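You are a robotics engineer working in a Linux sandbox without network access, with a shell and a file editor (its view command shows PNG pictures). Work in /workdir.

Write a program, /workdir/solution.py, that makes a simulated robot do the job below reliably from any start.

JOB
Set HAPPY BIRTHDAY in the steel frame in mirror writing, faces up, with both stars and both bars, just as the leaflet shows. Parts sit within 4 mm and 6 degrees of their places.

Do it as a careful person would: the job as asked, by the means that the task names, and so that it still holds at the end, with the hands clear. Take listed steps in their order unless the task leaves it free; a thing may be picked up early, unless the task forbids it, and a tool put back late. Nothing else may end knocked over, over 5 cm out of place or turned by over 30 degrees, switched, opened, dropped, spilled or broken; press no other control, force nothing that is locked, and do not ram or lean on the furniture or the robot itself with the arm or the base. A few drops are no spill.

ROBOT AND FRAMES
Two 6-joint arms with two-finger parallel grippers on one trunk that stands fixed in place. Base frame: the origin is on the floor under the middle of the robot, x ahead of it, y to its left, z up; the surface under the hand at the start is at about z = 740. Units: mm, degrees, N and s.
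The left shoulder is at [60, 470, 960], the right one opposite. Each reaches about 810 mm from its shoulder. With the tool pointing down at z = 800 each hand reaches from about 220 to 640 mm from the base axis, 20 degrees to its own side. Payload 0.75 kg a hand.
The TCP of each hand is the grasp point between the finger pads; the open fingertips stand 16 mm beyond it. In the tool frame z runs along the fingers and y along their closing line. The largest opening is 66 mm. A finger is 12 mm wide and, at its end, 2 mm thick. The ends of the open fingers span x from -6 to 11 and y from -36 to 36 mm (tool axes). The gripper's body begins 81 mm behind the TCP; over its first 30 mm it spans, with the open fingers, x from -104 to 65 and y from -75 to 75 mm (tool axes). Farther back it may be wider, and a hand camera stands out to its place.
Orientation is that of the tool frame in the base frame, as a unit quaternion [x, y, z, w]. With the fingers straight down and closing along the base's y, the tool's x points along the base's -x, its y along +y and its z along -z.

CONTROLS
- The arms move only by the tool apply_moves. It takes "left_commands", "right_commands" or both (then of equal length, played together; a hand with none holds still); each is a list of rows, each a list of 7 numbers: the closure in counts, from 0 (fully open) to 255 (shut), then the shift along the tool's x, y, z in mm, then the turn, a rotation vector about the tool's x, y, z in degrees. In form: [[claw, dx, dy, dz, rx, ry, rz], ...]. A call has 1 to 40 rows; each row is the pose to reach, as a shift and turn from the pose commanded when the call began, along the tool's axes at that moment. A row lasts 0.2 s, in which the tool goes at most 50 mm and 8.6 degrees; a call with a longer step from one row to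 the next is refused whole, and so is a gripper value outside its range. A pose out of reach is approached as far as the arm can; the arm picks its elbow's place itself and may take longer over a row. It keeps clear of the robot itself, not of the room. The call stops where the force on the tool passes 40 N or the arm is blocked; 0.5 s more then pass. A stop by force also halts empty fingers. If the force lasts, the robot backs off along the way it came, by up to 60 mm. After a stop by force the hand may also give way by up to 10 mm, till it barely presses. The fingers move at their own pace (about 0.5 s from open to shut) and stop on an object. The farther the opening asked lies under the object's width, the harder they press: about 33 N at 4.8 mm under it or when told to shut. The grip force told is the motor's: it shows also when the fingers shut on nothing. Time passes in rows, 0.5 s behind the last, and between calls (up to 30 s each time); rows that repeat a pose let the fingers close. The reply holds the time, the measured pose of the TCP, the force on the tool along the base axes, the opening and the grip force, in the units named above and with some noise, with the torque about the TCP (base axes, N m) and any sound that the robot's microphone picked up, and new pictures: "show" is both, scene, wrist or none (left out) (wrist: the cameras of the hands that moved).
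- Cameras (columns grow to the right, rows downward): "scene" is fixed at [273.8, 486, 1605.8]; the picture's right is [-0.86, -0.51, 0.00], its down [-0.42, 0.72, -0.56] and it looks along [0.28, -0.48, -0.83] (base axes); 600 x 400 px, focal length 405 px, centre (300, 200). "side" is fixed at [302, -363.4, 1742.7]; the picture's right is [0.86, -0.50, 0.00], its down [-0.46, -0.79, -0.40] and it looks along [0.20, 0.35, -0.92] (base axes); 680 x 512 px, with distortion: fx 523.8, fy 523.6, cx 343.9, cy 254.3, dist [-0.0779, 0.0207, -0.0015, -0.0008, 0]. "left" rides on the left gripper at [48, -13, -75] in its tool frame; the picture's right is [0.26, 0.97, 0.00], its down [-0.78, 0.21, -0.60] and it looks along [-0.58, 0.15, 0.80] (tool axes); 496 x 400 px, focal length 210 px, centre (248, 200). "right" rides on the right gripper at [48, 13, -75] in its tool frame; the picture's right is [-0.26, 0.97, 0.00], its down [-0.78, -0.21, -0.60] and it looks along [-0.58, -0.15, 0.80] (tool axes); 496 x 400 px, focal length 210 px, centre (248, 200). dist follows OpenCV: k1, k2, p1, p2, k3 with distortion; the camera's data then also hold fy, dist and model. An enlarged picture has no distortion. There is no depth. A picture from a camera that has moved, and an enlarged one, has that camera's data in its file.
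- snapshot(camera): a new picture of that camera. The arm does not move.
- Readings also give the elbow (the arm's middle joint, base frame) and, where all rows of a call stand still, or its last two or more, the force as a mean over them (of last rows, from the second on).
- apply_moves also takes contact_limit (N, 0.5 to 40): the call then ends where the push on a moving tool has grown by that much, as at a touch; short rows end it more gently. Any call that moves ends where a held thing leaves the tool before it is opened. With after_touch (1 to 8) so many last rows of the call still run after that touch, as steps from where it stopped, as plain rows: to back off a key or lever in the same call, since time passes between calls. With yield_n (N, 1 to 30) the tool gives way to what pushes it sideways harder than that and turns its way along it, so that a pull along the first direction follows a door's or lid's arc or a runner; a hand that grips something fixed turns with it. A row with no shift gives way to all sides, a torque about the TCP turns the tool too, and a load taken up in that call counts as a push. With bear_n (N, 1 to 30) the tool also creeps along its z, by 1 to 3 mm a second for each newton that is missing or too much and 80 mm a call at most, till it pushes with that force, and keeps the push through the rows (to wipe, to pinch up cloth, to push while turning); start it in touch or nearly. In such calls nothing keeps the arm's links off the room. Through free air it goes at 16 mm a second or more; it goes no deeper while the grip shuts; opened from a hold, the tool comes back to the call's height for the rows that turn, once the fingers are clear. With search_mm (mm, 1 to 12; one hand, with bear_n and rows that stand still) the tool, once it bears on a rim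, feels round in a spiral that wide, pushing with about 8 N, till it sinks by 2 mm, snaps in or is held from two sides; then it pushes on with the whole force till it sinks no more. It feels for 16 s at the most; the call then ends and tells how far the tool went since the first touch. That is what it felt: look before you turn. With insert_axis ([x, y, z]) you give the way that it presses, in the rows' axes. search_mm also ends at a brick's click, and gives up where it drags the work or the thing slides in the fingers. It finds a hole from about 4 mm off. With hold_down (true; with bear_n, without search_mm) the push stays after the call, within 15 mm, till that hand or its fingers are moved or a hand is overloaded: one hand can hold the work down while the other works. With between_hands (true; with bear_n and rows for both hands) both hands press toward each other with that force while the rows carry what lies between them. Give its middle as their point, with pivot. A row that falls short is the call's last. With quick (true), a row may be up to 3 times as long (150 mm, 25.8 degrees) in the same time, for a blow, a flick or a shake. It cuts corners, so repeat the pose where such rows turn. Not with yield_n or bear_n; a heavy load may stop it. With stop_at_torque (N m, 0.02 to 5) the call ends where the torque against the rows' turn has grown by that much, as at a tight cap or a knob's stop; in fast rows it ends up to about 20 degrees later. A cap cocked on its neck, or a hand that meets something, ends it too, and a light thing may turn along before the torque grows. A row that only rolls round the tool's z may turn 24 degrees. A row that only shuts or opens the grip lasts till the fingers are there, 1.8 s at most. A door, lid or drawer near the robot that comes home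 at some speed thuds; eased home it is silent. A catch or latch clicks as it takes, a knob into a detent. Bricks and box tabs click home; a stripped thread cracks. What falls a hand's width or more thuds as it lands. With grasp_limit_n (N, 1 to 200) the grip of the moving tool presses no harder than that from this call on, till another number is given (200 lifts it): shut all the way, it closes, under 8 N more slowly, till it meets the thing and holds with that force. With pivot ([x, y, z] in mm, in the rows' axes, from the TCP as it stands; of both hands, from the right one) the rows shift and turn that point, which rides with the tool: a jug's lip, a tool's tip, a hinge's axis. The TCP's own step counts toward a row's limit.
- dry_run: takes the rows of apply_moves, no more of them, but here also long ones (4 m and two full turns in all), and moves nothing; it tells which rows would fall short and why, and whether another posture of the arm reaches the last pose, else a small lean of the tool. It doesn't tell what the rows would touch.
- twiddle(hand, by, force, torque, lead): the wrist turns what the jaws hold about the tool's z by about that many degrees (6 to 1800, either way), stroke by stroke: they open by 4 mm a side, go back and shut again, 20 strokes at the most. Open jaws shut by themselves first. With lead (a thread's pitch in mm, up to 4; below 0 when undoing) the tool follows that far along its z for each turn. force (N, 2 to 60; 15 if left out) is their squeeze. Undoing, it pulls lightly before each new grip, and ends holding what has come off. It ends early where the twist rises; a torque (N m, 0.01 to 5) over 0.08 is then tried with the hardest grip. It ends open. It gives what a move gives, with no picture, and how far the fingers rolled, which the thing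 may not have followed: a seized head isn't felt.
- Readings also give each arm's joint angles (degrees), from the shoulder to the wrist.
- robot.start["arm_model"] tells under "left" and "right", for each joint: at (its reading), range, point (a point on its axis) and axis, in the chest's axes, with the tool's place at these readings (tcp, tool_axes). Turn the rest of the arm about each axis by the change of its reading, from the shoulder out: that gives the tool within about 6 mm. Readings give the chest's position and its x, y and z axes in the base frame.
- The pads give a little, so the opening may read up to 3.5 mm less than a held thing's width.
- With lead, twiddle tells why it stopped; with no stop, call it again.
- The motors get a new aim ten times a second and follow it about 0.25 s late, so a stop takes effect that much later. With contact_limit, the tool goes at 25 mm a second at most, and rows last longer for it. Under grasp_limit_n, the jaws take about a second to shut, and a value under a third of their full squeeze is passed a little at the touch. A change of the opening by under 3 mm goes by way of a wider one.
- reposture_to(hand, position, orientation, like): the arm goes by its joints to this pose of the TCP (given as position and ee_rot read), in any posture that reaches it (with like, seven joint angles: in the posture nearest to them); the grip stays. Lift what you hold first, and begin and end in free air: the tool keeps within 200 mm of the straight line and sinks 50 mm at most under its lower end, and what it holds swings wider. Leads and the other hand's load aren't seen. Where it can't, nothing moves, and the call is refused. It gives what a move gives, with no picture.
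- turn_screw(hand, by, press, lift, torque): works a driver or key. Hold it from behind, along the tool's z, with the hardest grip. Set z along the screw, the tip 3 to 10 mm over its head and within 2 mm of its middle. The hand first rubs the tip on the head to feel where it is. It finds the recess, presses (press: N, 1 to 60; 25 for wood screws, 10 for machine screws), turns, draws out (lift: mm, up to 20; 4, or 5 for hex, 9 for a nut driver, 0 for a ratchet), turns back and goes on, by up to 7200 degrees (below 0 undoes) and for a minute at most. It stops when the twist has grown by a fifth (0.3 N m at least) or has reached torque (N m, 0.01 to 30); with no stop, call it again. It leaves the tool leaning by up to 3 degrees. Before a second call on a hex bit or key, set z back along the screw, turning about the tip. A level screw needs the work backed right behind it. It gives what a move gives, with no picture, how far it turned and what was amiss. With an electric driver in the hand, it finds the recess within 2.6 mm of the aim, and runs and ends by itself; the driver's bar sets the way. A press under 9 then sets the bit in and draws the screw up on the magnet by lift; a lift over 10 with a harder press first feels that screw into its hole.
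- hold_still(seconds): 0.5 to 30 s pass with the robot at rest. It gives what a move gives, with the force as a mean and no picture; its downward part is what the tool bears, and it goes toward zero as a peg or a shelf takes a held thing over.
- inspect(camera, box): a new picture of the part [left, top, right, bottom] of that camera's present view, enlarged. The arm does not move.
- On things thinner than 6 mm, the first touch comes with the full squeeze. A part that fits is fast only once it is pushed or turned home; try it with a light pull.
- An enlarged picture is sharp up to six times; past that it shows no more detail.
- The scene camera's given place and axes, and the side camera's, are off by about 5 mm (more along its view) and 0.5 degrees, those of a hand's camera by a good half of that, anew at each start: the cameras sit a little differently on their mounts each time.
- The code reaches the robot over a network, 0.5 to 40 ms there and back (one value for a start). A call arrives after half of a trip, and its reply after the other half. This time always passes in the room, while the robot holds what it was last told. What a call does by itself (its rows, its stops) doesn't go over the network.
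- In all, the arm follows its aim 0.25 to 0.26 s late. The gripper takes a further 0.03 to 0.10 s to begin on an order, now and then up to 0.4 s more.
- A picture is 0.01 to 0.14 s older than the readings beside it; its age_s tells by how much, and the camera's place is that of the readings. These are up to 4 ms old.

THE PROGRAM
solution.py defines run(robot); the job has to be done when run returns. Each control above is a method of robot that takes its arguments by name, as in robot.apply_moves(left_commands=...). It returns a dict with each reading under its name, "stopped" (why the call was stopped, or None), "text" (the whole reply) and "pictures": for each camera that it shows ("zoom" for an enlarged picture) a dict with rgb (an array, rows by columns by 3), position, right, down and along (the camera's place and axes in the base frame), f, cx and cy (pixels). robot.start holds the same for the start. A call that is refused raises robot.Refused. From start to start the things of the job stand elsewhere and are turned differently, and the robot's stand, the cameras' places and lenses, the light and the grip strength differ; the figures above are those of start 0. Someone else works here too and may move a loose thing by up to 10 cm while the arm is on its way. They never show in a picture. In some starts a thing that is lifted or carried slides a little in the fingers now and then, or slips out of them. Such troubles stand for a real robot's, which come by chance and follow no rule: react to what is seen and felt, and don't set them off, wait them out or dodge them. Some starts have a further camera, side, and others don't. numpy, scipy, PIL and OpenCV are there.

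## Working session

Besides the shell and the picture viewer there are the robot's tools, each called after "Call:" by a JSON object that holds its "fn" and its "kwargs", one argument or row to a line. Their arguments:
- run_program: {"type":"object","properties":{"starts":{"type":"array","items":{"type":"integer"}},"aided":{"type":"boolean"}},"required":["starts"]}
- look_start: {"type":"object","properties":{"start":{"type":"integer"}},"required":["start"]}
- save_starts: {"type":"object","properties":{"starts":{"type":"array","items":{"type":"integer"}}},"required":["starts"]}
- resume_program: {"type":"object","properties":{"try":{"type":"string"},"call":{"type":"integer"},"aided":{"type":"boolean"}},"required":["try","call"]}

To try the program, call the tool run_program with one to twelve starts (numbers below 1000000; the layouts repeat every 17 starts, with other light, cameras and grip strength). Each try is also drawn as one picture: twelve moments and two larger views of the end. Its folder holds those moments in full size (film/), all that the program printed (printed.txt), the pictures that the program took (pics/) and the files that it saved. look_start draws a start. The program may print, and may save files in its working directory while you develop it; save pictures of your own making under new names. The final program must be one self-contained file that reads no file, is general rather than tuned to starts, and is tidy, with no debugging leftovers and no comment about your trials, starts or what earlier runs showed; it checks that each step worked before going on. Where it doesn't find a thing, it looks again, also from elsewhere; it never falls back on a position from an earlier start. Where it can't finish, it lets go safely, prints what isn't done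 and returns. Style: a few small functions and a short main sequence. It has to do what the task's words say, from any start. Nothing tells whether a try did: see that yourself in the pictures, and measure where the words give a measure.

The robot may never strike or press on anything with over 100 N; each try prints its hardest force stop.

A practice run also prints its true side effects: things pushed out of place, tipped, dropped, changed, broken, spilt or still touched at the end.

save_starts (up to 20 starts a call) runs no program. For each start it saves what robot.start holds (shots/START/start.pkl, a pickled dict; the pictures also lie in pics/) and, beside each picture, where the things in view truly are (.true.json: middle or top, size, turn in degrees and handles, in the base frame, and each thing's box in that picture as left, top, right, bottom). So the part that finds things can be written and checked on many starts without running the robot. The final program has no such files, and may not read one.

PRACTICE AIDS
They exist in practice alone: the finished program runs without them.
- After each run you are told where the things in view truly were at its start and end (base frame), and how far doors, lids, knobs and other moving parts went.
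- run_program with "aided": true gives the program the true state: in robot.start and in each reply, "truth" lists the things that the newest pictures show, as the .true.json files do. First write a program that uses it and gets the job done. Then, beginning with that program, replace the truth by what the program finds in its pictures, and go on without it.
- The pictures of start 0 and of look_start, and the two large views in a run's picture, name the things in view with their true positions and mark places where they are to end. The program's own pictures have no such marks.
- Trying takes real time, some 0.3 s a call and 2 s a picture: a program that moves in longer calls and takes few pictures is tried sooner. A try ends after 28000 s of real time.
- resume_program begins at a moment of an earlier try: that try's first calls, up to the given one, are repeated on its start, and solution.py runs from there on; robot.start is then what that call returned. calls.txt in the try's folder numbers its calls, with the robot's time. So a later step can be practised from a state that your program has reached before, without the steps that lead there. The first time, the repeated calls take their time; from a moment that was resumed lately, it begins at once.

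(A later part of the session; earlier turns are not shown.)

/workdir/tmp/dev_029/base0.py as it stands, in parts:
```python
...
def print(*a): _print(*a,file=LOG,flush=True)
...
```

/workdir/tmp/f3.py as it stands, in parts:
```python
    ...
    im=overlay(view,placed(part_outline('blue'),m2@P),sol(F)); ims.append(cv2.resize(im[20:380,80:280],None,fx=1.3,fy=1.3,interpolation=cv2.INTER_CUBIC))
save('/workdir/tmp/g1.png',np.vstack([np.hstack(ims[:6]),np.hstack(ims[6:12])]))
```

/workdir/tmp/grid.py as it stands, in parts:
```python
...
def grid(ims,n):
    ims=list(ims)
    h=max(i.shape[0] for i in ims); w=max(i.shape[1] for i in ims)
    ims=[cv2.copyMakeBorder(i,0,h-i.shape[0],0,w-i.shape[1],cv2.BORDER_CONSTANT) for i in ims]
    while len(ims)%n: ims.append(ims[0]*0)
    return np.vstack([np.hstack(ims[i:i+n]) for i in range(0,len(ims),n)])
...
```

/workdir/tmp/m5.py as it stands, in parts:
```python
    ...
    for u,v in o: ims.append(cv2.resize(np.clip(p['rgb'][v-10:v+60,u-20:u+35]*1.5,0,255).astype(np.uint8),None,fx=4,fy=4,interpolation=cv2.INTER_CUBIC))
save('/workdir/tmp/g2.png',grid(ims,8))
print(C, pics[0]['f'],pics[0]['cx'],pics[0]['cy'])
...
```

Call:
{"fn": "run_program", "kwargs": {
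  "starts": [1003,20418,35702,481,77777,905,123456,6021,314159,8888]
}}

```text
start 1003: the program ran to its end; ended at 587 s after 371 calls; force stops 0; side effects: none; picture: runs/031_start1003/film.png
truly, at the start (base frame, mm): steel type frame middle [589.0, -50.0, 751.0], turned -60.0 degrees; star ornament middle [463.0, -283.0, 760.0], turned -83.0 degrees; wood letter h middle [521.0, 166.0, 760.0], turned -94.0 degrees; wood letter a middle [593.0, 301.0, 760.0], turned -94.0 degrees; wood letter p middle [586.0, -267.0, 760.0], turned -83.0 degrees; wood letter p middle [595.0, -337.0, 760.0], turned -83.0 degrees; wood letter y middle [533.0, -344.0, 760.0], turned -83.0 degrees; star ornament middle [472.0, -352.0, 760.0], turned -83.0 degrees; wood letter b middle [582.0, 161.0, 760.0], turned -94.0 degrees; wood letter i middle [464.0, 241.0, 760.0], turned -94.0 degrees; wood letter r middle [604.0, -406.0, 760.0], turned -83.0 degrees; wood letter t middle [525.0, -275.0, 760.0], turned -83.0 degrees; wood letter h middle [469.0, 310.0, 760.0], turned -94.0 degrees; wood letter d middle [531.0, 306.0, 760.0], turned -94.0 degrees; wood letter a middle [588.0, 231.0, 760.0], turned -94.0 degrees; wood letter y middle [542.0, -414.0, 760.0], turned -83.0 degrees
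truly, at the end (base frame, mm): steel type frame middle [321.0, -4.0, 751.0], turned -87.0 degrees; star ornament middle [349.0, 63.0, 761.0], turned -87.0 degrees; wood letter h middle [310.0, -3.0, 761.0], turned -87.0 degrees; wood letter a middle [307.0, 38.0, 761.0], turned -87.0 degrees; wood letter p middle [352.0, 16.0, 761.0], turned -87.0 degrees; wood letter p middle [353.0, -2.0, 761.0], turned -87.0 degrees; wood letter y middle [351.0, 37.0, 761.0], turned -87.0 degrees; star ornament middle [357.0, -66.0, 761.0], turned -87.0 degrees; wood letter b middle [314.0, -74.0, 761.0], turned -87.0 degrees; wood letter i middle [313.0, -58.0, 761.0], turned -87.0 degrees; wood letter r middle [312.0, -41.0, 761.0], turned -87.0 degrees; wood letter t middle [311.0, -21.0, 761.0], turned -87.0 degrees; wood letter h middle [356.0, -42.0, 761.0], turned -87.0 degrees; wood letter d middle [308.0, 18.0, 761.0], turned -87.0 degrees; wood letter a middle [354.0, -21.0, 761.0], turned -87.0 degrees; wood letter y middle [306.0, 60.0, 761.0], turned -87.0 degrees

start 20418: the program ran to its end; ended at 565 s after 351 calls; force stops 0; side effects: none; picture: runs/031_start20418/film.png
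truly, at the start (base frame, mm): steel type frame middle [575.0, -39.0, 751.0], turned -110.0 degrees; star ornament middle [477.0, -255.0, 760.0], turned -102.0 degrees; wood letter h middle [533.0, 161.0, 760.0], turned -87.0 degrees; wood letter a middle [589.0, 304.0, 760.0], turned -87.0 degrees; wood letter p middle [598.0, -281.0, 760.0], turned -102.0 degrees; wood letter p middle [583.0, -350.0, 760.0], turned -102.0 degrees; wood letter y middle [523.0, -337.0, 760.0], turned -102.0 degrees; star ornament middle [462.0, -324.0, 760.0], turned -102.0 degrees; wood letter b middle [595.0, 164.0, 760.0], turned -87.0 degrees; wood letter i middle [468.0, 228.0, 760.0], turned -87.0 degrees; wood letter r middle [569.0, -418.0, 760.0], turned -102.0 degrees; wood letter t middle [537.0, -268.0, 760.0], turned -102.0 degrees; wood letter h middle [465.0, 298.0, 760.0], turned -87.0 degrees; wood letter d middle [527.0, 301.0, 760.0], turned -87.0 degrees; wood letter a middle [592.0, 234.0, 760.0], turned -87.0 degrees; wood letter y middle [508.0, -405.0, 760.0], turned -102.0 degrees
truly, at the end (base frame, mm): steel type frame middle [308.0, -10.0, 751.0], turned -93.0 degrees; star ornament middle [344.0, 53.0, 761.0], turned -93.0 degrees; wood letter h middle [297.0, -8.0, 761.0], turned -93.0 degrees; wood letter a middle [300.0, 33.0, 761.0], turned -93.0 degrees; wood letter p middle [342.0, 6.0, 761.0], turned -93.0 degrees; wood letter p middle [341.0, -12.0, 761.0], turned -93.0 degrees; wood letter y middle [301.0, 55.0, 761.0], turned -93.0 degrees; star ornament middle [337.0, -76.0, 761.0], turned -93.0 degrees; wood letter b middle [293.0, -79.0, 761.0], turned -93.0 degrees; wood letter i middle [294.0, -64.0, 761.0], turned -93.0 degrees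; wood letter r middle [295.0, -46.0, 761.0], turned -93.0 degrees; wood letter t middle [296.0, -27.0, 761.0], turned -93.0 degrees; wood letter h middle [338.0, -52.0, 761.0], turned -93.0 degrees; wood letter d middle [299.0, 13.0, 761.0], turned -93.0 degrees; wood letter a middle [340.0, -31.0, 761.0], turned -93.0 degrees; wood letter y middle [343.0, 27.0, 761.0], turned -93.0 degrees

start 35702: the program ran to its end; ended at 608 s after 391 calls; force stops 0; side effects: none; picture: runs/031_start35702/film.png
truly, at the start (base frame, mm): steel type frame middle [601.0, -66.0, 751.0], turned -104.0 degrees; star ornament middle [477.0, -275.0, 760.0], turned -88.0 degrees; wood letter h middle [530.0, 153.0, 760.0], turned -87.0 degrees; wood letter a middle [585.0, 296.0, 760.0], turned -87.0 degrees; wood letter p middle [601.0, -270.0, 760.0], turned -88.0 degrees; wood letter p middle [604.0, -340.0, 760.0], turned -88.0 degrees; wood letter y middle [542.0, -342.0, 760.0], turned -88.0 degrees; star ornament middle [480.0, -345.0, 760.0], turned -88.0 degrees; wood letter b middle [592.0, 156.0, 760.0], turned -87.0 degrees; wood letter i middle [464.0, 220.0, 760.0], turned -87.0 degrees; wood letter r middle [606.0, -410.0, 760.0], turned -88.0 degrees; wood letter t middle [539.0, -272.0, 760.0], turned -88.0 degrees; wood letter h middle [461.0, 290.0, 760.0], turned -87.0 degrees; wood letter d middle [523.0, 293.0, 760.0], turned -87.0 degrees; wood letter a middle [588.0, 226.0, 760.0], turned -87.0 degrees; wood letter y middle [544.0, -412.0, 760.0], turned -88.0 degrees
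truly, at the end (base frame, mm): steel type frame middle [330.0, -33.0, 751.0], turned -92.0 degrees; star ornament middle [365.0, 31.0, 761.0], turned -92.0 degrees; wood letter h middle [319.0, -30.0, 761.0], turned -92.0 degrees; wood letter a middle [321.0, 10.0, 761.0], turned -92.0 degrees; wood letter p middle [363.0, -16.0, 761.0], turned -92.0 degrees; wood letter p middle [362.0, -33.0, 761.0], turned -92.0 degrees; wood letter y middle [364.0, 5.0, 761.0], turned -92.0 degrees; star ornament middle [360.0, -98.0, 761.0], turned -92.0 degrees; wood letter b middle [316.0, -101.0, 761.0], turned -92.0 degrees; wood letter i middle [317.0, -86.0, 761.0], turned -92.0 degrees; wood letter r middle [317.0, -69.0, 761.0], turned -92.0 degrees; wood letter t middle [318.0, -49.0, 761.0], turned -92.0 degrees; wood letter h middle [361.0, -73.0, 761.0], turned -92.0 degrees; wood letter d middle [320.0, -10.0, 761.0], turned -92.0 degrees; wood letter a middle [361.0, -52.0, 761.0], turned -92.0 degrees; wood letter y middle [321.0, 33.0, 761.0], turned -92.0 degrees

start 481: the program ran to its end; ended at 567 s after 359 calls; force stops 0; side effects: none; picture: runs/031_start481/film.png
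truly, at the start (base frame, mm): steel type frame middle [592.0, -54.0, 751.0], turned -58.0 degrees; star ornament middle [466.0, -286.0, 760.0], turned -81.0 degrees; wood letter h middle [523.0, 151.0, 760.0], turned -91.0 degrees; wood letter a middle [587.0, 290.0, 760.0], turned -91.0 degrees; wood letter p middle [588.0, -266.0, 760.0], turned -81.0 degrees; wood letter p middle [600.0, -335.0, 760.0], turned -81.0 degrees; wood letter y middle [538.0, -345.0, 760.0], turned -81.0 degrees; star ornament middle [477.0, -355.0, 760.0], turned -81.0 degrees; wood letter b middle [585.0, 150.0, 760.0], turned -91.0 degrees; wood letter i middle [462.0, 222.0, 760.0], turned -91.0 degrees; wood letter r middle [611.0, -404.0, 760.0], turned -81.0 degrees; wood letter t middle [527.0, -276.0, 760.0], turned -81.0 degrees; wood letter h middle [463.0, 292.0, 760.0], turned -91.0 degrees; wood letter d middle [525.0, 291.0, 760.0], turned -91.0 degrees; wood letter a middle [586.0, 220.0, 760.0], turned -91.0 degrees; wood letter y middle [550.0, -414.0, 760.0], turned -81.0 degrees
truly, at the end (base frame, mm): steel type frame middle [327.0, -19.0, 751.0], turned -88.0 degrees; star ornament middle [357.0, 47.0, 761.0], turned -88.0 degrees; wood letter h middle [316.0, -17.0, 761.0], turned -88.0 degrees; wood letter a middle [314.0, 24.0, 761.0], turned -88.0 degrees; wood letter p middle [358.0, 0.0, 761.0], turned -88.0 degrees; wood letter p middle [359.0, -17.0, 761.0], turned -88.0 degrees; wood letter y middle [358.0, 21.0, 761.0], turned -88.0 degrees; star ornament middle [361.0, -82.0, 761.0], turned -88.0 degrees; wood letter b middle [318.0, -88.0, 761.0], turned -88.0 degrees; wood letter i middle [318.0, -73.0, 761.0], turned -88.0 degrees; wood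 letter r middle [317.0, -55.0, 761.0], turned -88.0 degrees; wood letter t middle [316.0, -36.0, 761.0], turned -88.0 degrees; wood letter h middle [360.0, -57.0, 761.0], turned -88.0 degrees; wood letter d middle [315.0, 4.0, 761.0], turned -88.0 degrees; wood letter a middle [360.0, -36.0, 761.0], turned -88.0 degrees; wood letter y middle [313.0, 46.0, 761.0], turned -88.0 degrees

start 77777: the program ran to its end; ended at 608 s after 396 calls; force stops 0; side effects: none; picture: runs/031_start77777/film.png
truly, at the start (base frame, mm): steel type frame middle [601.0, -66.0, 751.0], turned -104.0 degrees; star ornament middle [477.0, -275.0, 760.0], turned -88.0 degrees; wood letter h middle [530.0, 153.0, 760.0], turned -87.0 degrees; wood letter a middle [585.0, 296.0, 760.0], turned -87.0 degrees; wood letter p middle [601.0, -270.0, 760.0], turned -88.0 degrees; wood letter p middle [604.0, -340.0, 760.0], turned -88.0 degrees; wood letter y middle [542.0, -342.0, 760.0], turned -88.0 degrees; star ornament middle [480.0, -345.0, 760.0], turned -88.0 degrees; wood letter b middle [592.0, 156.0, 760.0], turned -87.0 degrees; wood letter i middle [464.0, 220.0, 760.0], turned -87.0 degrees; wood letter r middle [606.0, -410.0, 760.0], turned -88.0 degrees; wood letter t middle [539.0, -272.0, 760.0], turned -88.0 degrees; wood letter h middle [461.0, 290.0, 760.0], turned -87.0 degrees; wood letter d middle [523.0, 293.0, 760.0], turned -87.0 degrees; wood letter a middle [588.0, 226.0, 760.0], turned -87.0 degrees; wood letter y middle [544.0, -412.0, 760.0], turned -88.0 degrees
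truly, at the end (base frame, mm): steel type frame middle [333.0, -27.0, 751.0], turned -91.0 degrees; star ornament middle [367.0, 38.0, 761.0], turned -91.0 degrees; wood letter h middle [322.0, -24.0, 761.0], turned -91.0 degrees; wood letter a middle [365.0, -46.0, 761.0], turned -91.0 degrees; wood letter p middle [366.0, -9.0, 761.0], turned -91.0 degrees; wood letter p middle [365.0, -27.0, 761.0], turned -91.0 degrees; wood letter y middle [366.0, 12.0, 761.0], turned -91.0 degrees; star ornament middle [364.0, -92.0, 761.0], turned -91.0 degrees; wood letter b middle [320.0, -95.0, 761.0], turned -91.0 degrees; wood letter i middle [321.0, -80.0, 761.0], turned -91.0 degrees; wood letter r middle [321.0, -63.0, 761.0], turned -91.0 degrees; wood letter t middle [322.0, -43.0, 761.0], turned -91.0 degrees; wood letter h middle [364.0, -67.0, 761.0], turned -91.0 degrees; wood letter d middle [322.0, -4.0, 761.0], turned -91.0 degrees; wood letter a middle [323.0, 16.0, 761.0], turned -91.0 degrees; wood letter y middle [324.0, 39.0, 761.0], turned -91.0 degrees

start 905: the program ran to its end; ended at 588 s after 366 calls; force stops 0; side effects: none; picture: runs/031_start905/film.png
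truly, at the start (base frame, mm): steel type frame middle [608.0, -59.0, 751.0], turned -120.0 degrees; star ornament middle [462.0, -288.0, 760.0], turned -81.0 degrees; wood letter h middle [540.0, 119.0, 760.0], turned -87.0 degrees; wood letter a middle [594.0, 263.0, 760.0], turned -87.0 degrees; wood letter p middle [585.0, -269.0, 760.0], turned -81.0 degrees; wood letter p middle [595.0, -338.0, 760.0], turned -81.0 degrees; wood letter y middle [534.0, -348.0, 760.0], turned -81.0 degrees; star ornament middle [473.0, -357.0, 760.0], turned -81.0 degrees; wood letter b middle [602.0, 123.0, 760.0], turned -87.0 degrees; wood letter i middle [474.0, 186.0, 760.0], turned -87.0 degrees; wood letter r middle [606.0, -407.0, 760.0], turned -81.0 degrees; wood letter t middle [523.0, -278.0, 760.0], turned -81.0 degrees; wood letter h middle [470.0, 256.0, 760.0], turned -87.0 degrees; wood letter d middle [532.0, 259.0, 760.0], turned -87.0 degrees; wood letter a middle [598.0, 193.0, 760.0], turned -87.0 degrees; wood letter y middle [545.0, -417.0, 760.0], turned -81.0 degrees
truly, at the end (base frame, mm): steel type frame middle [326.0, -38.0, 751.0], turned -93.0 degrees; star ornament middle [355.0, -103.0, 761.0], turned -93.0 degrees; wood letter h middle [315.0, -35.0, 761.0], turned -93.0 degrees; wood letter a middle [358.0, -58.0, 761.0], turned -93.0 degrees; wood letter p middle [360.0, -22.0, 761.0], turned -93.0 degrees; wood letter p middle [359.0, -39.0, 761.0], turned -93.0 degrees; wood letter y middle [361.0, -1.0, 761.0], turned -93.0 degrees; star ornament middle [362.0, 25.0, 761.0], turned -93.0 degrees; wood letter b middle [311.0, -106.0, 761.0], turned -93.0 degrees; wood letter i middle [312.0, -91.0, 761.0], turned -93.0 degrees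; wood letter r middle [313.0, -74.0, 761.0], turned -93.0 degrees; wood letter t middle [314.0, -54.0, 761.0], turned -93.0 degrees; wood letter h middle [356.0, -79.0, 761.0], turned -93.0 degrees; wood letter d middle [317.0, -15.0, 761.0], turned -93.0 degrees; wood letter a middle [318.0, 5.0, 761.0], turned -93.0 degrees; wood letter y middle [319.0, 28.0, 761.0], turned -93.0 degrees

start 123456: the program ran to its end; ended at 574 s after 364 calls; force stops 0; side effects: none; picture: runs/031_start123456/film.png
truly, at the start (base frame, mm): steel type frame middle [601.0, -65.0, 751.0], turned -104.0 degrees; star ornament middle [477.0, -275.0, 760.0], turned -88.0 degrees; wood letter h middle [530.0, 153.0, 760.0], turned -87.0 degrees; wood letter a middle [585.0, 296.0, 760.0], turned -87.0 degrees; wood letter p middle [601.0, -270.0, 760.0], turned -88.0 degrees; wood letter p middle [604.0, -340.0, 760.0], turned -88.0 degrees; wood letter y middle [542.0, -342.0, 760.0], turned -88.0 degrees; star ornament middle [480.0, -345.0, 760.0], turned -88.0 degrees; wood letter b middle [592.0, 156.0, 760.0], turned -87.0 degrees; wood letter i middle [464.0, 220.0, 760.0], turned -87.0 degrees; wood letter r middle [607.0, -410.0, 760.0], turned -88.0 degrees; wood letter t middle [539.0, -272.0, 760.0], turned -88.0 degrees; wood letter h middle [461.0, 290.0, 760.0], turned -87.0 degrees; wood letter d middle [523.0, 293.0, 760.0], turned -87.0 degrees; wood letter a middle [588.0, 226.0, 760.0], turned -87.0 degrees; wood letter y middle [545.0, -412.0, 760.0], turned -88.0 degrees
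truly, at the end (base frame, mm): steel type frame middle [325.0, -28.0, 751.0], turned -91.0 degrees; star ornament middle [358.0, 36.0, 761.0], turned -91.0 degrees; wood letter h middle [314.0, -26.0, 761.0], turned -91.0 degrees; wood letter a middle [358.0, -48.0, 761.0], turned -91.0 degrees; wood letter p middle [358.0, -11.0, 761.0], turned -91.0 degrees; wood letter p middle [358.0, -28.0, 761.0], turned -91.0 degrees; wood letter y middle [358.0, 10.0, 761.0], turned -91.0 degrees; star ornament middle [357.0, -93.0, 761.0], turned -91.0 degrees; wood letter b middle [314.0, -97.0, 761.0], turned -91.0 degrees; wood letter i middle [314.0, -82.0, 761.0], turned -91.0 degrees; wood letter r middle [314.0, -65.0, 761.0], turned -91.0 degrees; wood letter t middle [314.0, -45.0, 761.0], turned -91.0 degrees; wood letter h middle [357.0, -69.0, 761.0], turned -91.0 degrees; wood letter d middle [315.0, -6.0, 761.0], turned -91.0 degrees; wood letter a middle [315.0, 14.0, 761.0], turned -91.0 degrees; wood letter y middle [315.0, 37.0, 761.0], turned -91.0 degrees

start 6021: the program ran to its end; ended at 531 s after 338 calls; force stops 0; side effects: none; picture: runs/031_start6021/film.png
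truly, at the start (base frame, mm): steel type frame middle [513.0, -38.0, 751.0], turned -88.0 degrees; star ornament middle [475.0, -228.0, 760.0], turned -101.0 degrees; wood letter h middle [533.0, 152.0, 760.0], turned -91.0 degrees; wood letter a middle [599.0, 290.0, 760.0], turned -91.0 degrees; wood letter p middle [597.0, -251.0, 760.0], turned -101.0 degrees; wood letter p middle [584.0, -319.0, 760.0], turned -101.0 degrees; wood letter y middle [523.0, -308.0, 760.0], turned -101.0 degrees; star ornament middle [462.0, -297.0, 760.0], turned -101.0 degrees; wood letter b middle [595.0, 151.0, 760.0], turned -91.0 degrees; wood letter i middle [473.0, 224.0, 760.0], turned -91.0 degrees; wood letter r middle [571.0, -388.0, 760.0], turned -101.0 degrees; wood letter t middle [536.0, -239.0, 760.0], turned -101.0 degrees; wood letter h middle [475.0, 294.0, 760.0], turned -91.0 degrees; wood letter d middle [537.0, 292.0, 760.0], turned -91.0 degrees; wood letter a middle [597.0, 220.0, 760.0], turned -91.0 degrees; wood letter y middle [510.0, -377.0, 760.0], turned -101.0 degrees
truly, at the end (base frame, mm): steel type frame middle [337.0, -10.0, 751.0], turned -91.0 degrees; star ornament middle [371.0, 54.0, 761.0], turned -91.0 degrees; wood letter h middle [326.0, -7.0, 761.0], turned -91.0 degrees; wood letter a middle [327.0, 33.0, 761.0], turned -91.0 degrees; wood letter p middle [370.0, 8.0, 761.0], turned -91.0 degrees; wood letter p middle [369.0, -10.0, 761.0], turned -91.0 degrees; wood letter y middle [327.0, 56.0, 761.0], turned -91.0 degrees; star ornament middle [368.0, -74.0, 761.0], turned -91.0 degrees; wood letter b middle [325.0, -79.0, 761.0], turned -91.0 degrees; wood letter i middle [325.0, -63.0, 761.0], turned -91.0 degrees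; wood letter r middle [325.0, -46.0, 761.0], turned -91.0 degrees; wood letter t middle [326.0, -26.0, 761.0], turned -91.0 degrees; wood letter h middle [369.0, -50.0, 761.0], turned -91.0 degrees; wood letter d middle [326.0, 13.0, 761.0], turned -91.0 degrees; wood letter a middle [369.0, -29.0, 761.0], turned -91.0 degrees; wood letter y middle [370.0, 29.0, 761.0], turned -91.0 degrees

start 314159: the program ran to its end; ended at 570 s after 362 calls; force stops 0; side effects: none; picture: runs/031_start314159/film.png
truly, at the start (base frame, mm): steel type frame middle [603.0, -57.0, 751.0], turned -80.0 degrees; star ornament middle [468.0, -227.0, 760.0], turned -92.0 degrees; wood letter h middle [539.0, 152.0, 760.0], turned -90.0 degrees; wood letter a middle [602.0, 292.0, 760.0], turned -90.0 degrees; wood letter p middle [592.0, -232.0, 760.0], turned -92.0 degrees; wood letter p middle [589.0, -302.0, 760.0], turned -92.0 degrees; wood letter y middle [527.0, -299.0, 760.0], turned -92.0 degrees; star ornament middle [465.0, -297.0, 760.0], turned -92.0 degrees; wood letter b middle [601.0, 152.0, 760.0], turned -90.0 degrees; wood letter i middle [478.0, 222.0, 760.0], turned -90.0 degrees; wood letter r middle [586.0, -372.0, 760.0], turned -92.0 degrees; wood letter t middle [530.0, -229.0, 760.0], turned -92.0 degrees; wood letter h middle [478.0, 292.0, 760.0], turned -90.0 degrees; wood letter d middle [540.0, 292.0, 760.0], turned -90.0 degrees; wood letter a middle [602.0, 222.0, 760.0], turned -90.0 degrees; wood letter y middle [524.0, -369.0, 760.0], turned -92.0 degrees
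truly, at the end (base frame, mm): steel type frame middle [340.0, -32.0, 751.0], turned -92.0 degrees; star ornament middle [374.0, 31.0, 761.0], turned -92.0 degrees; wood letter h middle [329.0, -30.0, 761.0], turned -92.0 degrees; wood letter a middle [330.0, 11.0, 761.0], turned -92.0 degrees; wood letter p middle [373.0, -16.0, 761.0], turned -92.0 degrees; wood letter p middle [372.0, -33.0, 761.0], turned -92.0 degrees; wood letter y middle [373.0, 5.0, 761.0], turned -92.0 degrees; star ornament middle [370.0, -97.0, 761.0], turned -92.0 degrees; wood letter b middle [326.0, -101.0, 761.0], turned -92.0 degrees; wood letter i middle [327.0, -86.0, 761.0], turned -92.0 degrees; wood letter r middle [327.0, -68.0, 761.0], turned -92.0 degrees; wood letter t middle [328.0, -49.0, 761.0], turned -92.0 degrees; wood letter h middle [371.0, -73.0, 761.0], turned -92.0 degrees; wood letter d middle [329.0, -9.0, 761.0], turned -92.0 degrees; wood letter a middle [371.0, -52.0, 761.0], turned -92.0 degrees; wood letter y middle [331.0, 33.0, 761.0], turned -92.0 degrees

start 8888: the program ran to its end; ended at 584 s after 364 calls; force stops 0; side effects: none; picture: runs/031_start8888/film.png
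truly, at the start (base frame, mm): steel type frame middle [560.0, -65.0, 751.0], turned -108.0 degrees; star ornament middle [469.0, -249.0, 760.0], turned -92.0 degrees; wood letter h middle [539.0, 134.0, 760.0], turned -89.0 degrees; wood letter a middle [600.0, 275.0, 760.0], turned -89.0 degrees; wood letter p middle [593.0, -253.0, 760.0], turned -92.0 degrees; wood letter p middle [591.0, -323.0, 760.0], turned -92.0 degrees; wood letter y middle [529.0, -321.0, 760.0], turned -92.0 degrees; star ornament middle [467.0, -319.0, 760.0], turned -92.0 degrees; wood letter b middle [601.0, 135.0, 760.0], turned -89.0 degrees; wood letter i middle [476.0, 204.0, 760.0], turned -89.0 degrees; wood letter r middle [589.0, -393.0, 760.0], turned -92.0 degrees; wood letter t middle [531.0, -251.0, 760.0], turned -92.0 degrees; wood letter h middle [476.0, 274.0, 760.0], turned -89.0 degrees; wood letter d middle [538.0, 274.0, 760.0], turned -89.0 degrees; wood letter a middle [600.0, 205.0, 760.0], turned -89.0 degrees; wood letter y middle [527.0, -391.0, 760.0], turned -92.0 degrees
truly, at the end (base frame, mm): steel type frame middle [308.0, -28.0, 751.0], turned -92.0 degrees; star ornament middle [343.0, 36.0, 761.0], turned -92.0 degrees; wood letter h middle [297.0, -25.0, 761.0], turned -92.0 degrees; wood letter a middle [340.0, -48.0, 761.0], turned -92.0 degrees; wood letter p middle [341.0, -11.0, 761.0], turned -92.0 degrees; wood letter p middle [341.0, -29.0, 761.0], turned -92.0 degrees; wood letter y middle [342.0, 10.0, 761.0], turned -92.0 degrees; star ornament middle [339.0, -93.0, 761.0], turned -92.0 degrees; wood letter b middle [295.0, -96.0, 761.0], turned -92.0 degrees; wood letter i middle [296.0, -81.0, 761.0], turned -92.0 degrees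; wood letter r middle [296.0, -64.0, 761.0], turned -92.0 degrees; wood letter t middle [297.0, -44.0, 761.0], turned -92.0 degrees; wood letter h middle [339.0, -69.0, 761.0], turned -92.0 degrees; wood letter d middle [298.0, -5.0, 761.0], turned -92.0 degrees; wood letter a middle [299.0, 15.0, 761.0], turned -92.0 degrees; wood letter y middle [299.0, 38.0, 761.0], turned -92.0 degrees
```

```bash
cd /workdir; cmp solution.py tmp/final_031.py && echo same; for d in runs/031_start*; do echo "== $d"; echo "printed: $(wc -c < $d/printed.txt) bytes; calls: $(wc -l < $d/calls.txt)"; ls $d/pics/*.png | tail -4; done; ls runs/031_start1003
```

```text
same
== runs/031_start1003
printed: 0 bytes; calls: 371
runs/031_start1003/pics/393_right.png
runs/031_start1003/pics/403_right.png
runs/031_start1003/pics/415_right.png
runs/031_start1003/pics/417_zoom.png
== runs/031_start123456
printed: 0 bytes; calls: 364
runs/031_start123456/pics/391_right.png
runs/031_start123456/pics/396_right.png
runs/031_start123456/pics/408_right.png
runs/031_start123456/pics/409_zoom.png
== runs/031_start20418
printed: 0 bytes; calls: 351
runs/031_start20418/pics/374_right.png
runs/031_start20418/pics/381_right.png
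runs/031_start20418/pics/393_right.png
runs/031_start20418/pics/395_zoom.png
== runs/031_start314159
printed: 0 bytes; calls: 362
runs/031_start314159/pics/388_right.png
runs/031_start314159/pics/394_right.png
runs/031_start314159/pics/405_right.png
runs/031_start314159/pics/407_zoom.png
== runs/031_start35702
printed: 0 bytes; calls: 391
runs/031_start35702/pics/418_right.png
runs/031_start35702/pics/424_right.png
runs/031_start35702/pics/435_right.png
runs/031_start35702/pics/437_zoom.png
== runs/031_start481
printed: 0 bytes; calls: 359
runs/031_start481/pics/383_right.png
runs/031_start481/pics/389_right.png
runs/031_start481/pics/402_right.png
runs/031_start481/pics/403_zoom.png
== runs/031_start6021
printed: 0 bytes; calls: 338
runs/031_start6021/pics/360_right.png
runs/031_start6021/pics/365_right.png
runs/031_start6021/pics/380_right.png
runs/031_start6021/pics/381_zoom.png
== runs/031_start77777
printed: 0 bytes; calls: 396
runs/031_start77777/pics/414_right.png
runs/031_start77777/pics/427_right.png
runs/031_start77777/pics/441_right.png
runs/031_start77777/pics/442_zoom.png
== runs/031_start8888
printed: 0 bytes; calls: 364
runs/031_start8888/pics/388_right.png
runs/031_start8888/pics/393_right.png
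runs/031_start8888/pics/408_right.png
runs/031_start8888/pics/409_zoom.png
== runs/031_start905
printed: 0 bytes; calls: 366
runs/031_start905/pics/394_right.png
runs/031_start905/pics/400_right.png
runs/031_start905/pics/410_right.png
runs/031_start905/pics/411_zoom.png
calls.txt
film
film.png
pics
printed.txt
solution.py
```

```bash
cd /workdir; cat tmp/grid.py
```

```text
import sys, cv2, numpy as np
def grid(ims,n):
    ims=list(ims)
    h=max(i.shape[0] for i in ims); w=max(i.shape[1] for i in ims)
    ims=[cv2.copyMakeBorder(i,0,h-i.shape[0],0,w-i.shape[1],cv2.BORDER_CONSTANT) for i in ims]
    while len(ims)%n: ims.append(ims[0]*0)
    return np.vstack([np.hstack(ims[i:i+n]) for i in range(0,len(ims),n)])
if __name__=='__main__':
    cv2.imwrite(sys.argv[1],grid([cv2.imread(f) for f in sys.argv[3:]],int(sys.argv[2])))
```

```bash
cd /workdir; python3 - <<'E'
import glob,cv2,sys
sys.path.insert(0,'tmp')
from grid import grid
ims=[]
for d in sorted(glob.glob('runs/031_start*')):
    f=sorted(glob.glob(d+'/pics/*zoom*.png'))[-1]
    im=cv2.imread(f); print(f,im.shape)
    s=640/im.shape[1]; im=cv2.resize(im,None,fx=s,fy=s,interpolation=cv2.INTER_AREA if s<1 else cv2.INTER_CUBIC)
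    cv2.putText(im,d.split('start')[1],(8,28),0,0.9,(0,0,255),2)
    ims.append(im)
cv2.imwrite('tmp/g1.png',grid(ims[:6],3)); cv2.imwrite('tmp/g2.png',grid(ims[6:],2))
E
```

```text
runs/031_start1003/pics/417_zoom.png (400, 496, 3)
runs/031_start123456/pics/409_zoom.png (400, 496, 3)
runs/031_start20418/pics/395_zoom.png (400, 496, 3)
runs/031_start314159/pics/407_zoom.png (400, 496, 3)
runs/031_start35702/pics/437_zoom.png (400, 496, 3)
runs/031_start481/pics/403_zoom.png (400, 496, 3)
runs/031_start6021/pics/381_zoom.png (400, 496, 3)
runs/031_start77777/pics/442_zoom.png (400, 496, 3)
runs/031_start8888/pics/409_zoom.png (400, 496, 3)
runs/031_start905/pics/411_zoom.png (400, 496, 3)
```

View /workdir/tmp/g1.png

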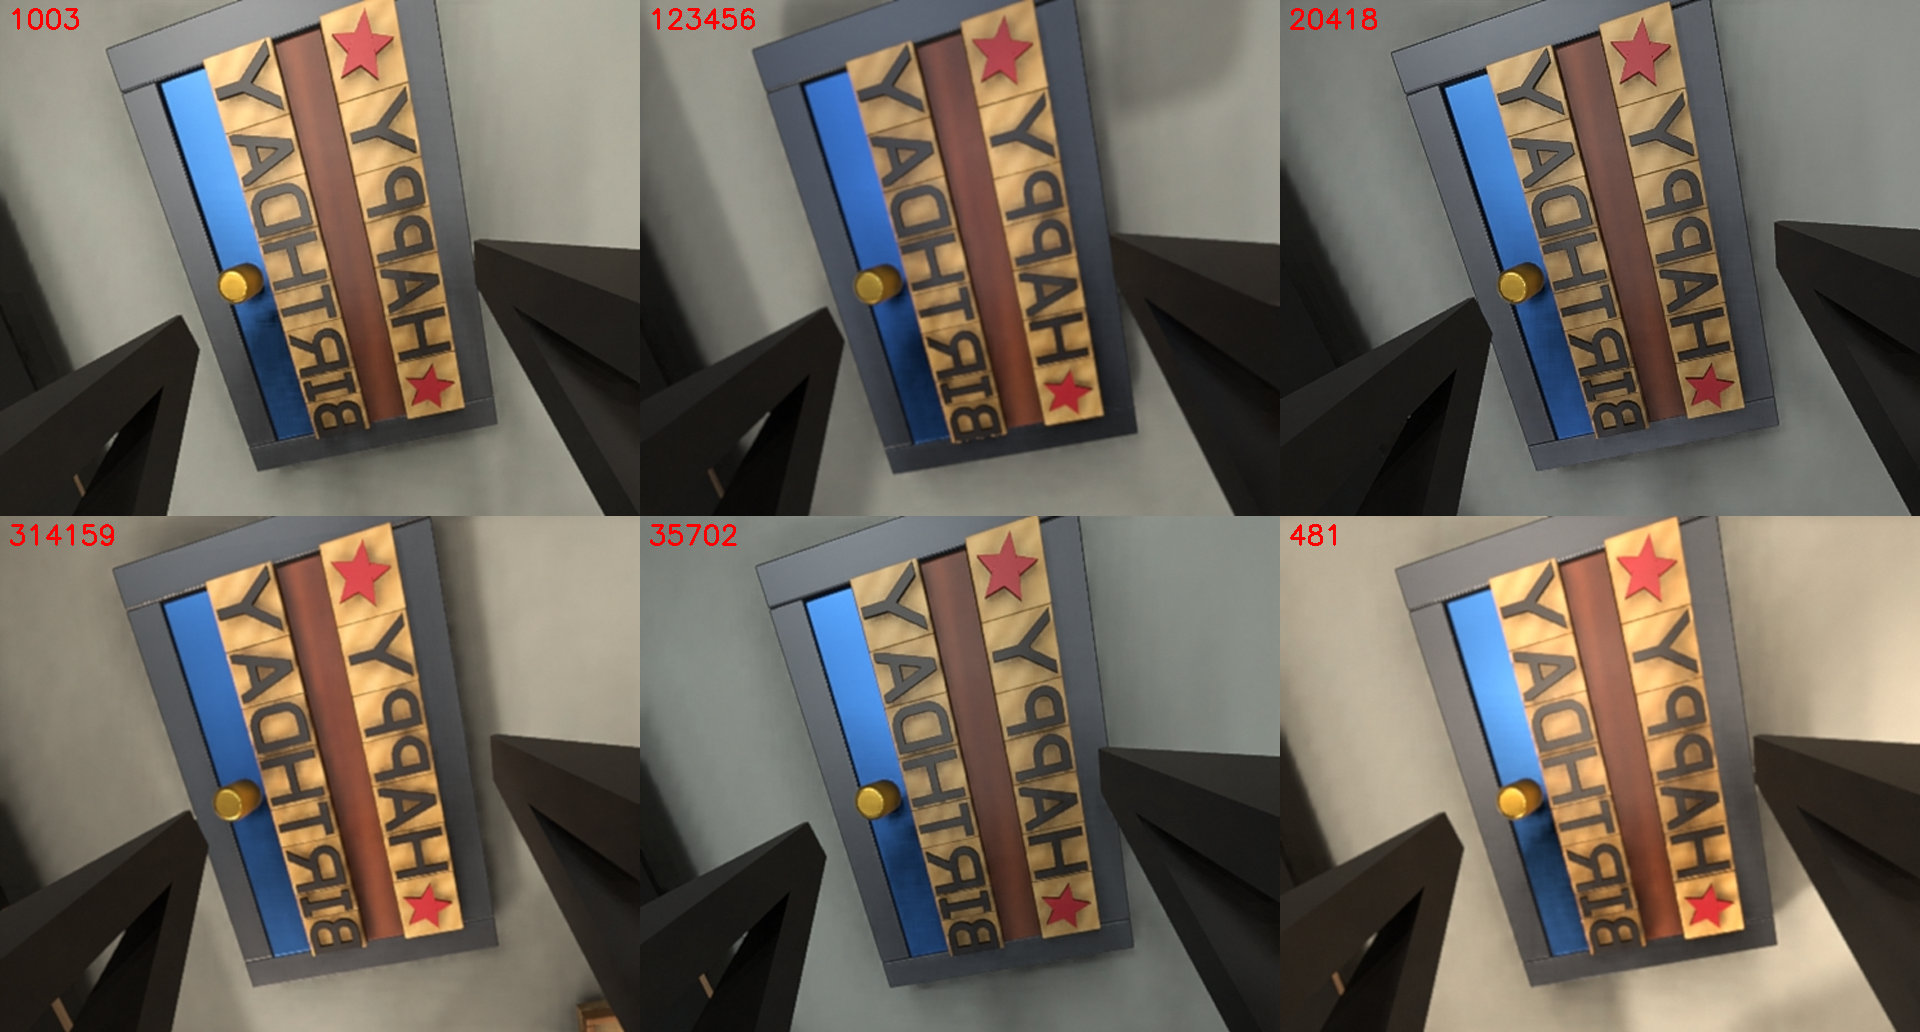

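View /workdir/tmp/g2.png

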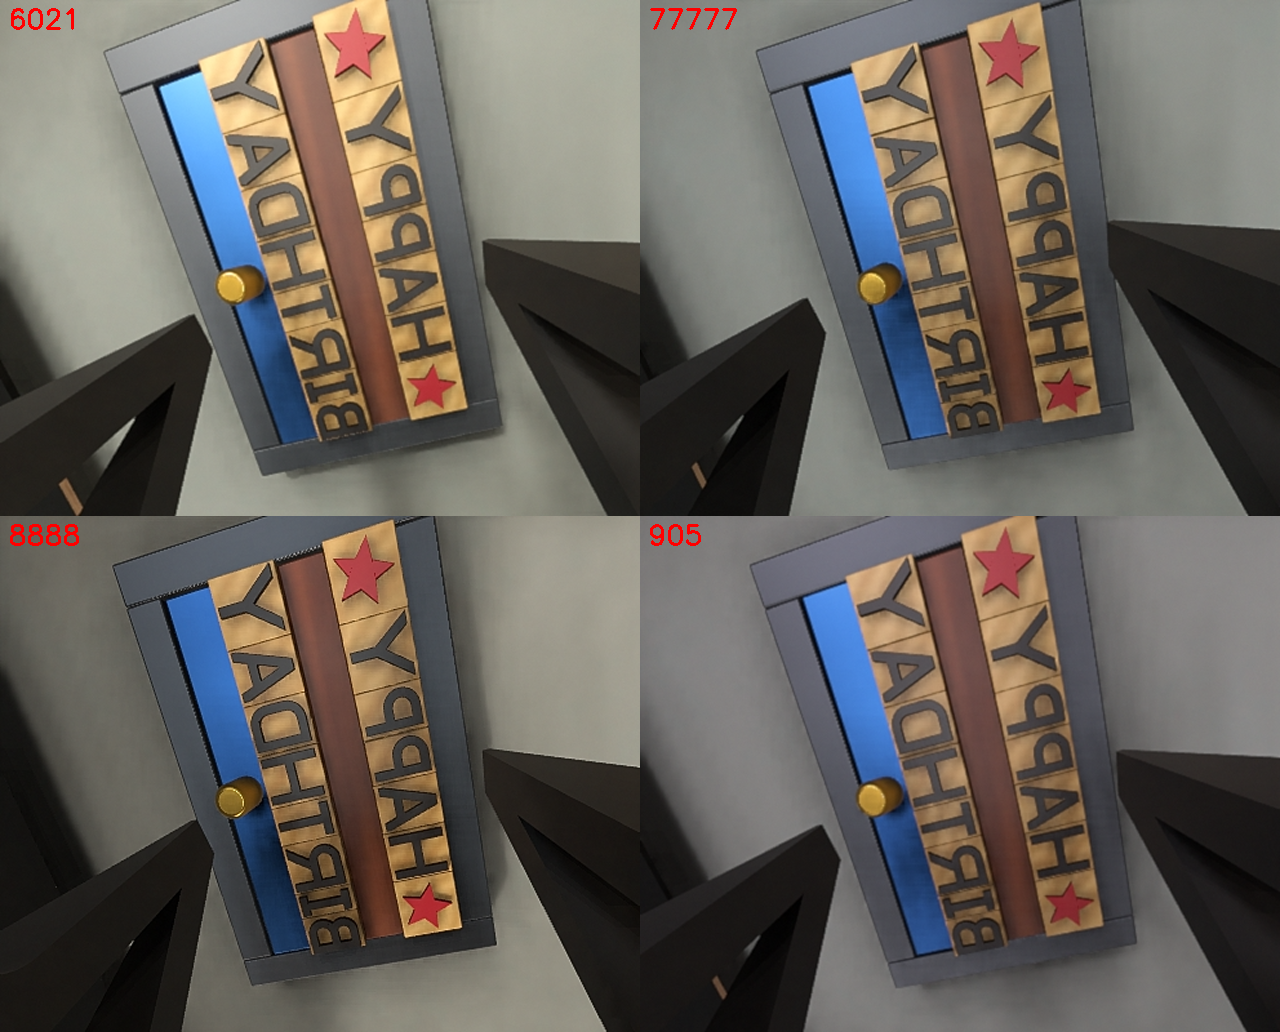

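```bash
cd /workdir; head -70 runs/031_start35702/calls.txt | cut -c1-200; echo ...; cmp runs/031_start1003/solution.py solution.py && echo same
```

```text
1 7.0 s apply_moves
2 11.6 s apply_moves
3 14.0 s apply_moves
4 14.2 s inspect
5 17.1 s apply_moves
6 17.4 s inspect
7 19.9 s apply_moves
8 20.1 s inspect
9 23.4 s apply_moves
10 25.7 s apply_moves
11 26.0 s inspect
12 28.8 s apply_moves
13 29.1 s inspect
14 31.5 s apply_moves
15 31.8 s inspect
16 35.9 s apply_moves
17 38.5 s apply_moves
18 40.5 s apply_moves
19 42.2 s apply_moves
20 44.8 s apply_moves
21 46.7 s apply_moves
22 47.9 s apply_moves
23 49.0 s apply_moves
24 50.7 s apply_moves
25 52.5 s apply_moves
26 54.0 s apply_moves
27 55.6 s apply_moves
28 57.1 s apply_moves
29 58.6 s apply_moves
30 60.2 s apply_moves
31 61.7 s apply_moves
32 63.3 s apply_moves
33 64.8 s apply_moves
34 65.9 s apply_moves
35 67.1 s apply_moves
36 68.8 s apply_moves
37 70.5 s apply_moves
38 72.9 s apply_moves
39 74.6 s apply_moves
40 75.7 s apply_moves
41 77.4 s apply_moves
42 79.2 s apply_moves
43 80.7 s apply_moves
44 82.3 s apply_moves
45 83.7 s apply_moves
46 85.2 s apply_moves
47 86.3 s apply_moves
48 87.5 s apply_moves
49 89.2 s apply_moves
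50 90.9 s apply_moves
51 92.7 s apply_moves
52 95.8 s apply_moves
53 97.5 s apply_moves
54 98.6 s apply_moves
55 99.7 s apply_moves
56 100.8 s apply_moves
57 102.0 s apply_moves
58 103.5 s apply_moves
59 106.5 s apply_moves
60 106.5 s inspect
61 107.9 s apply_moves
62 108.9 s apply_moves
63 110.4 s apply_moves
64 111.9 s apply_moves
65 112.8 s apply_moves
66 114.0 s apply_moves
67 115.7 s apply_moves
68 117.2 s apply_moves
69 117.4 s inspect
70 120.8 s apply_moves
...
same
```

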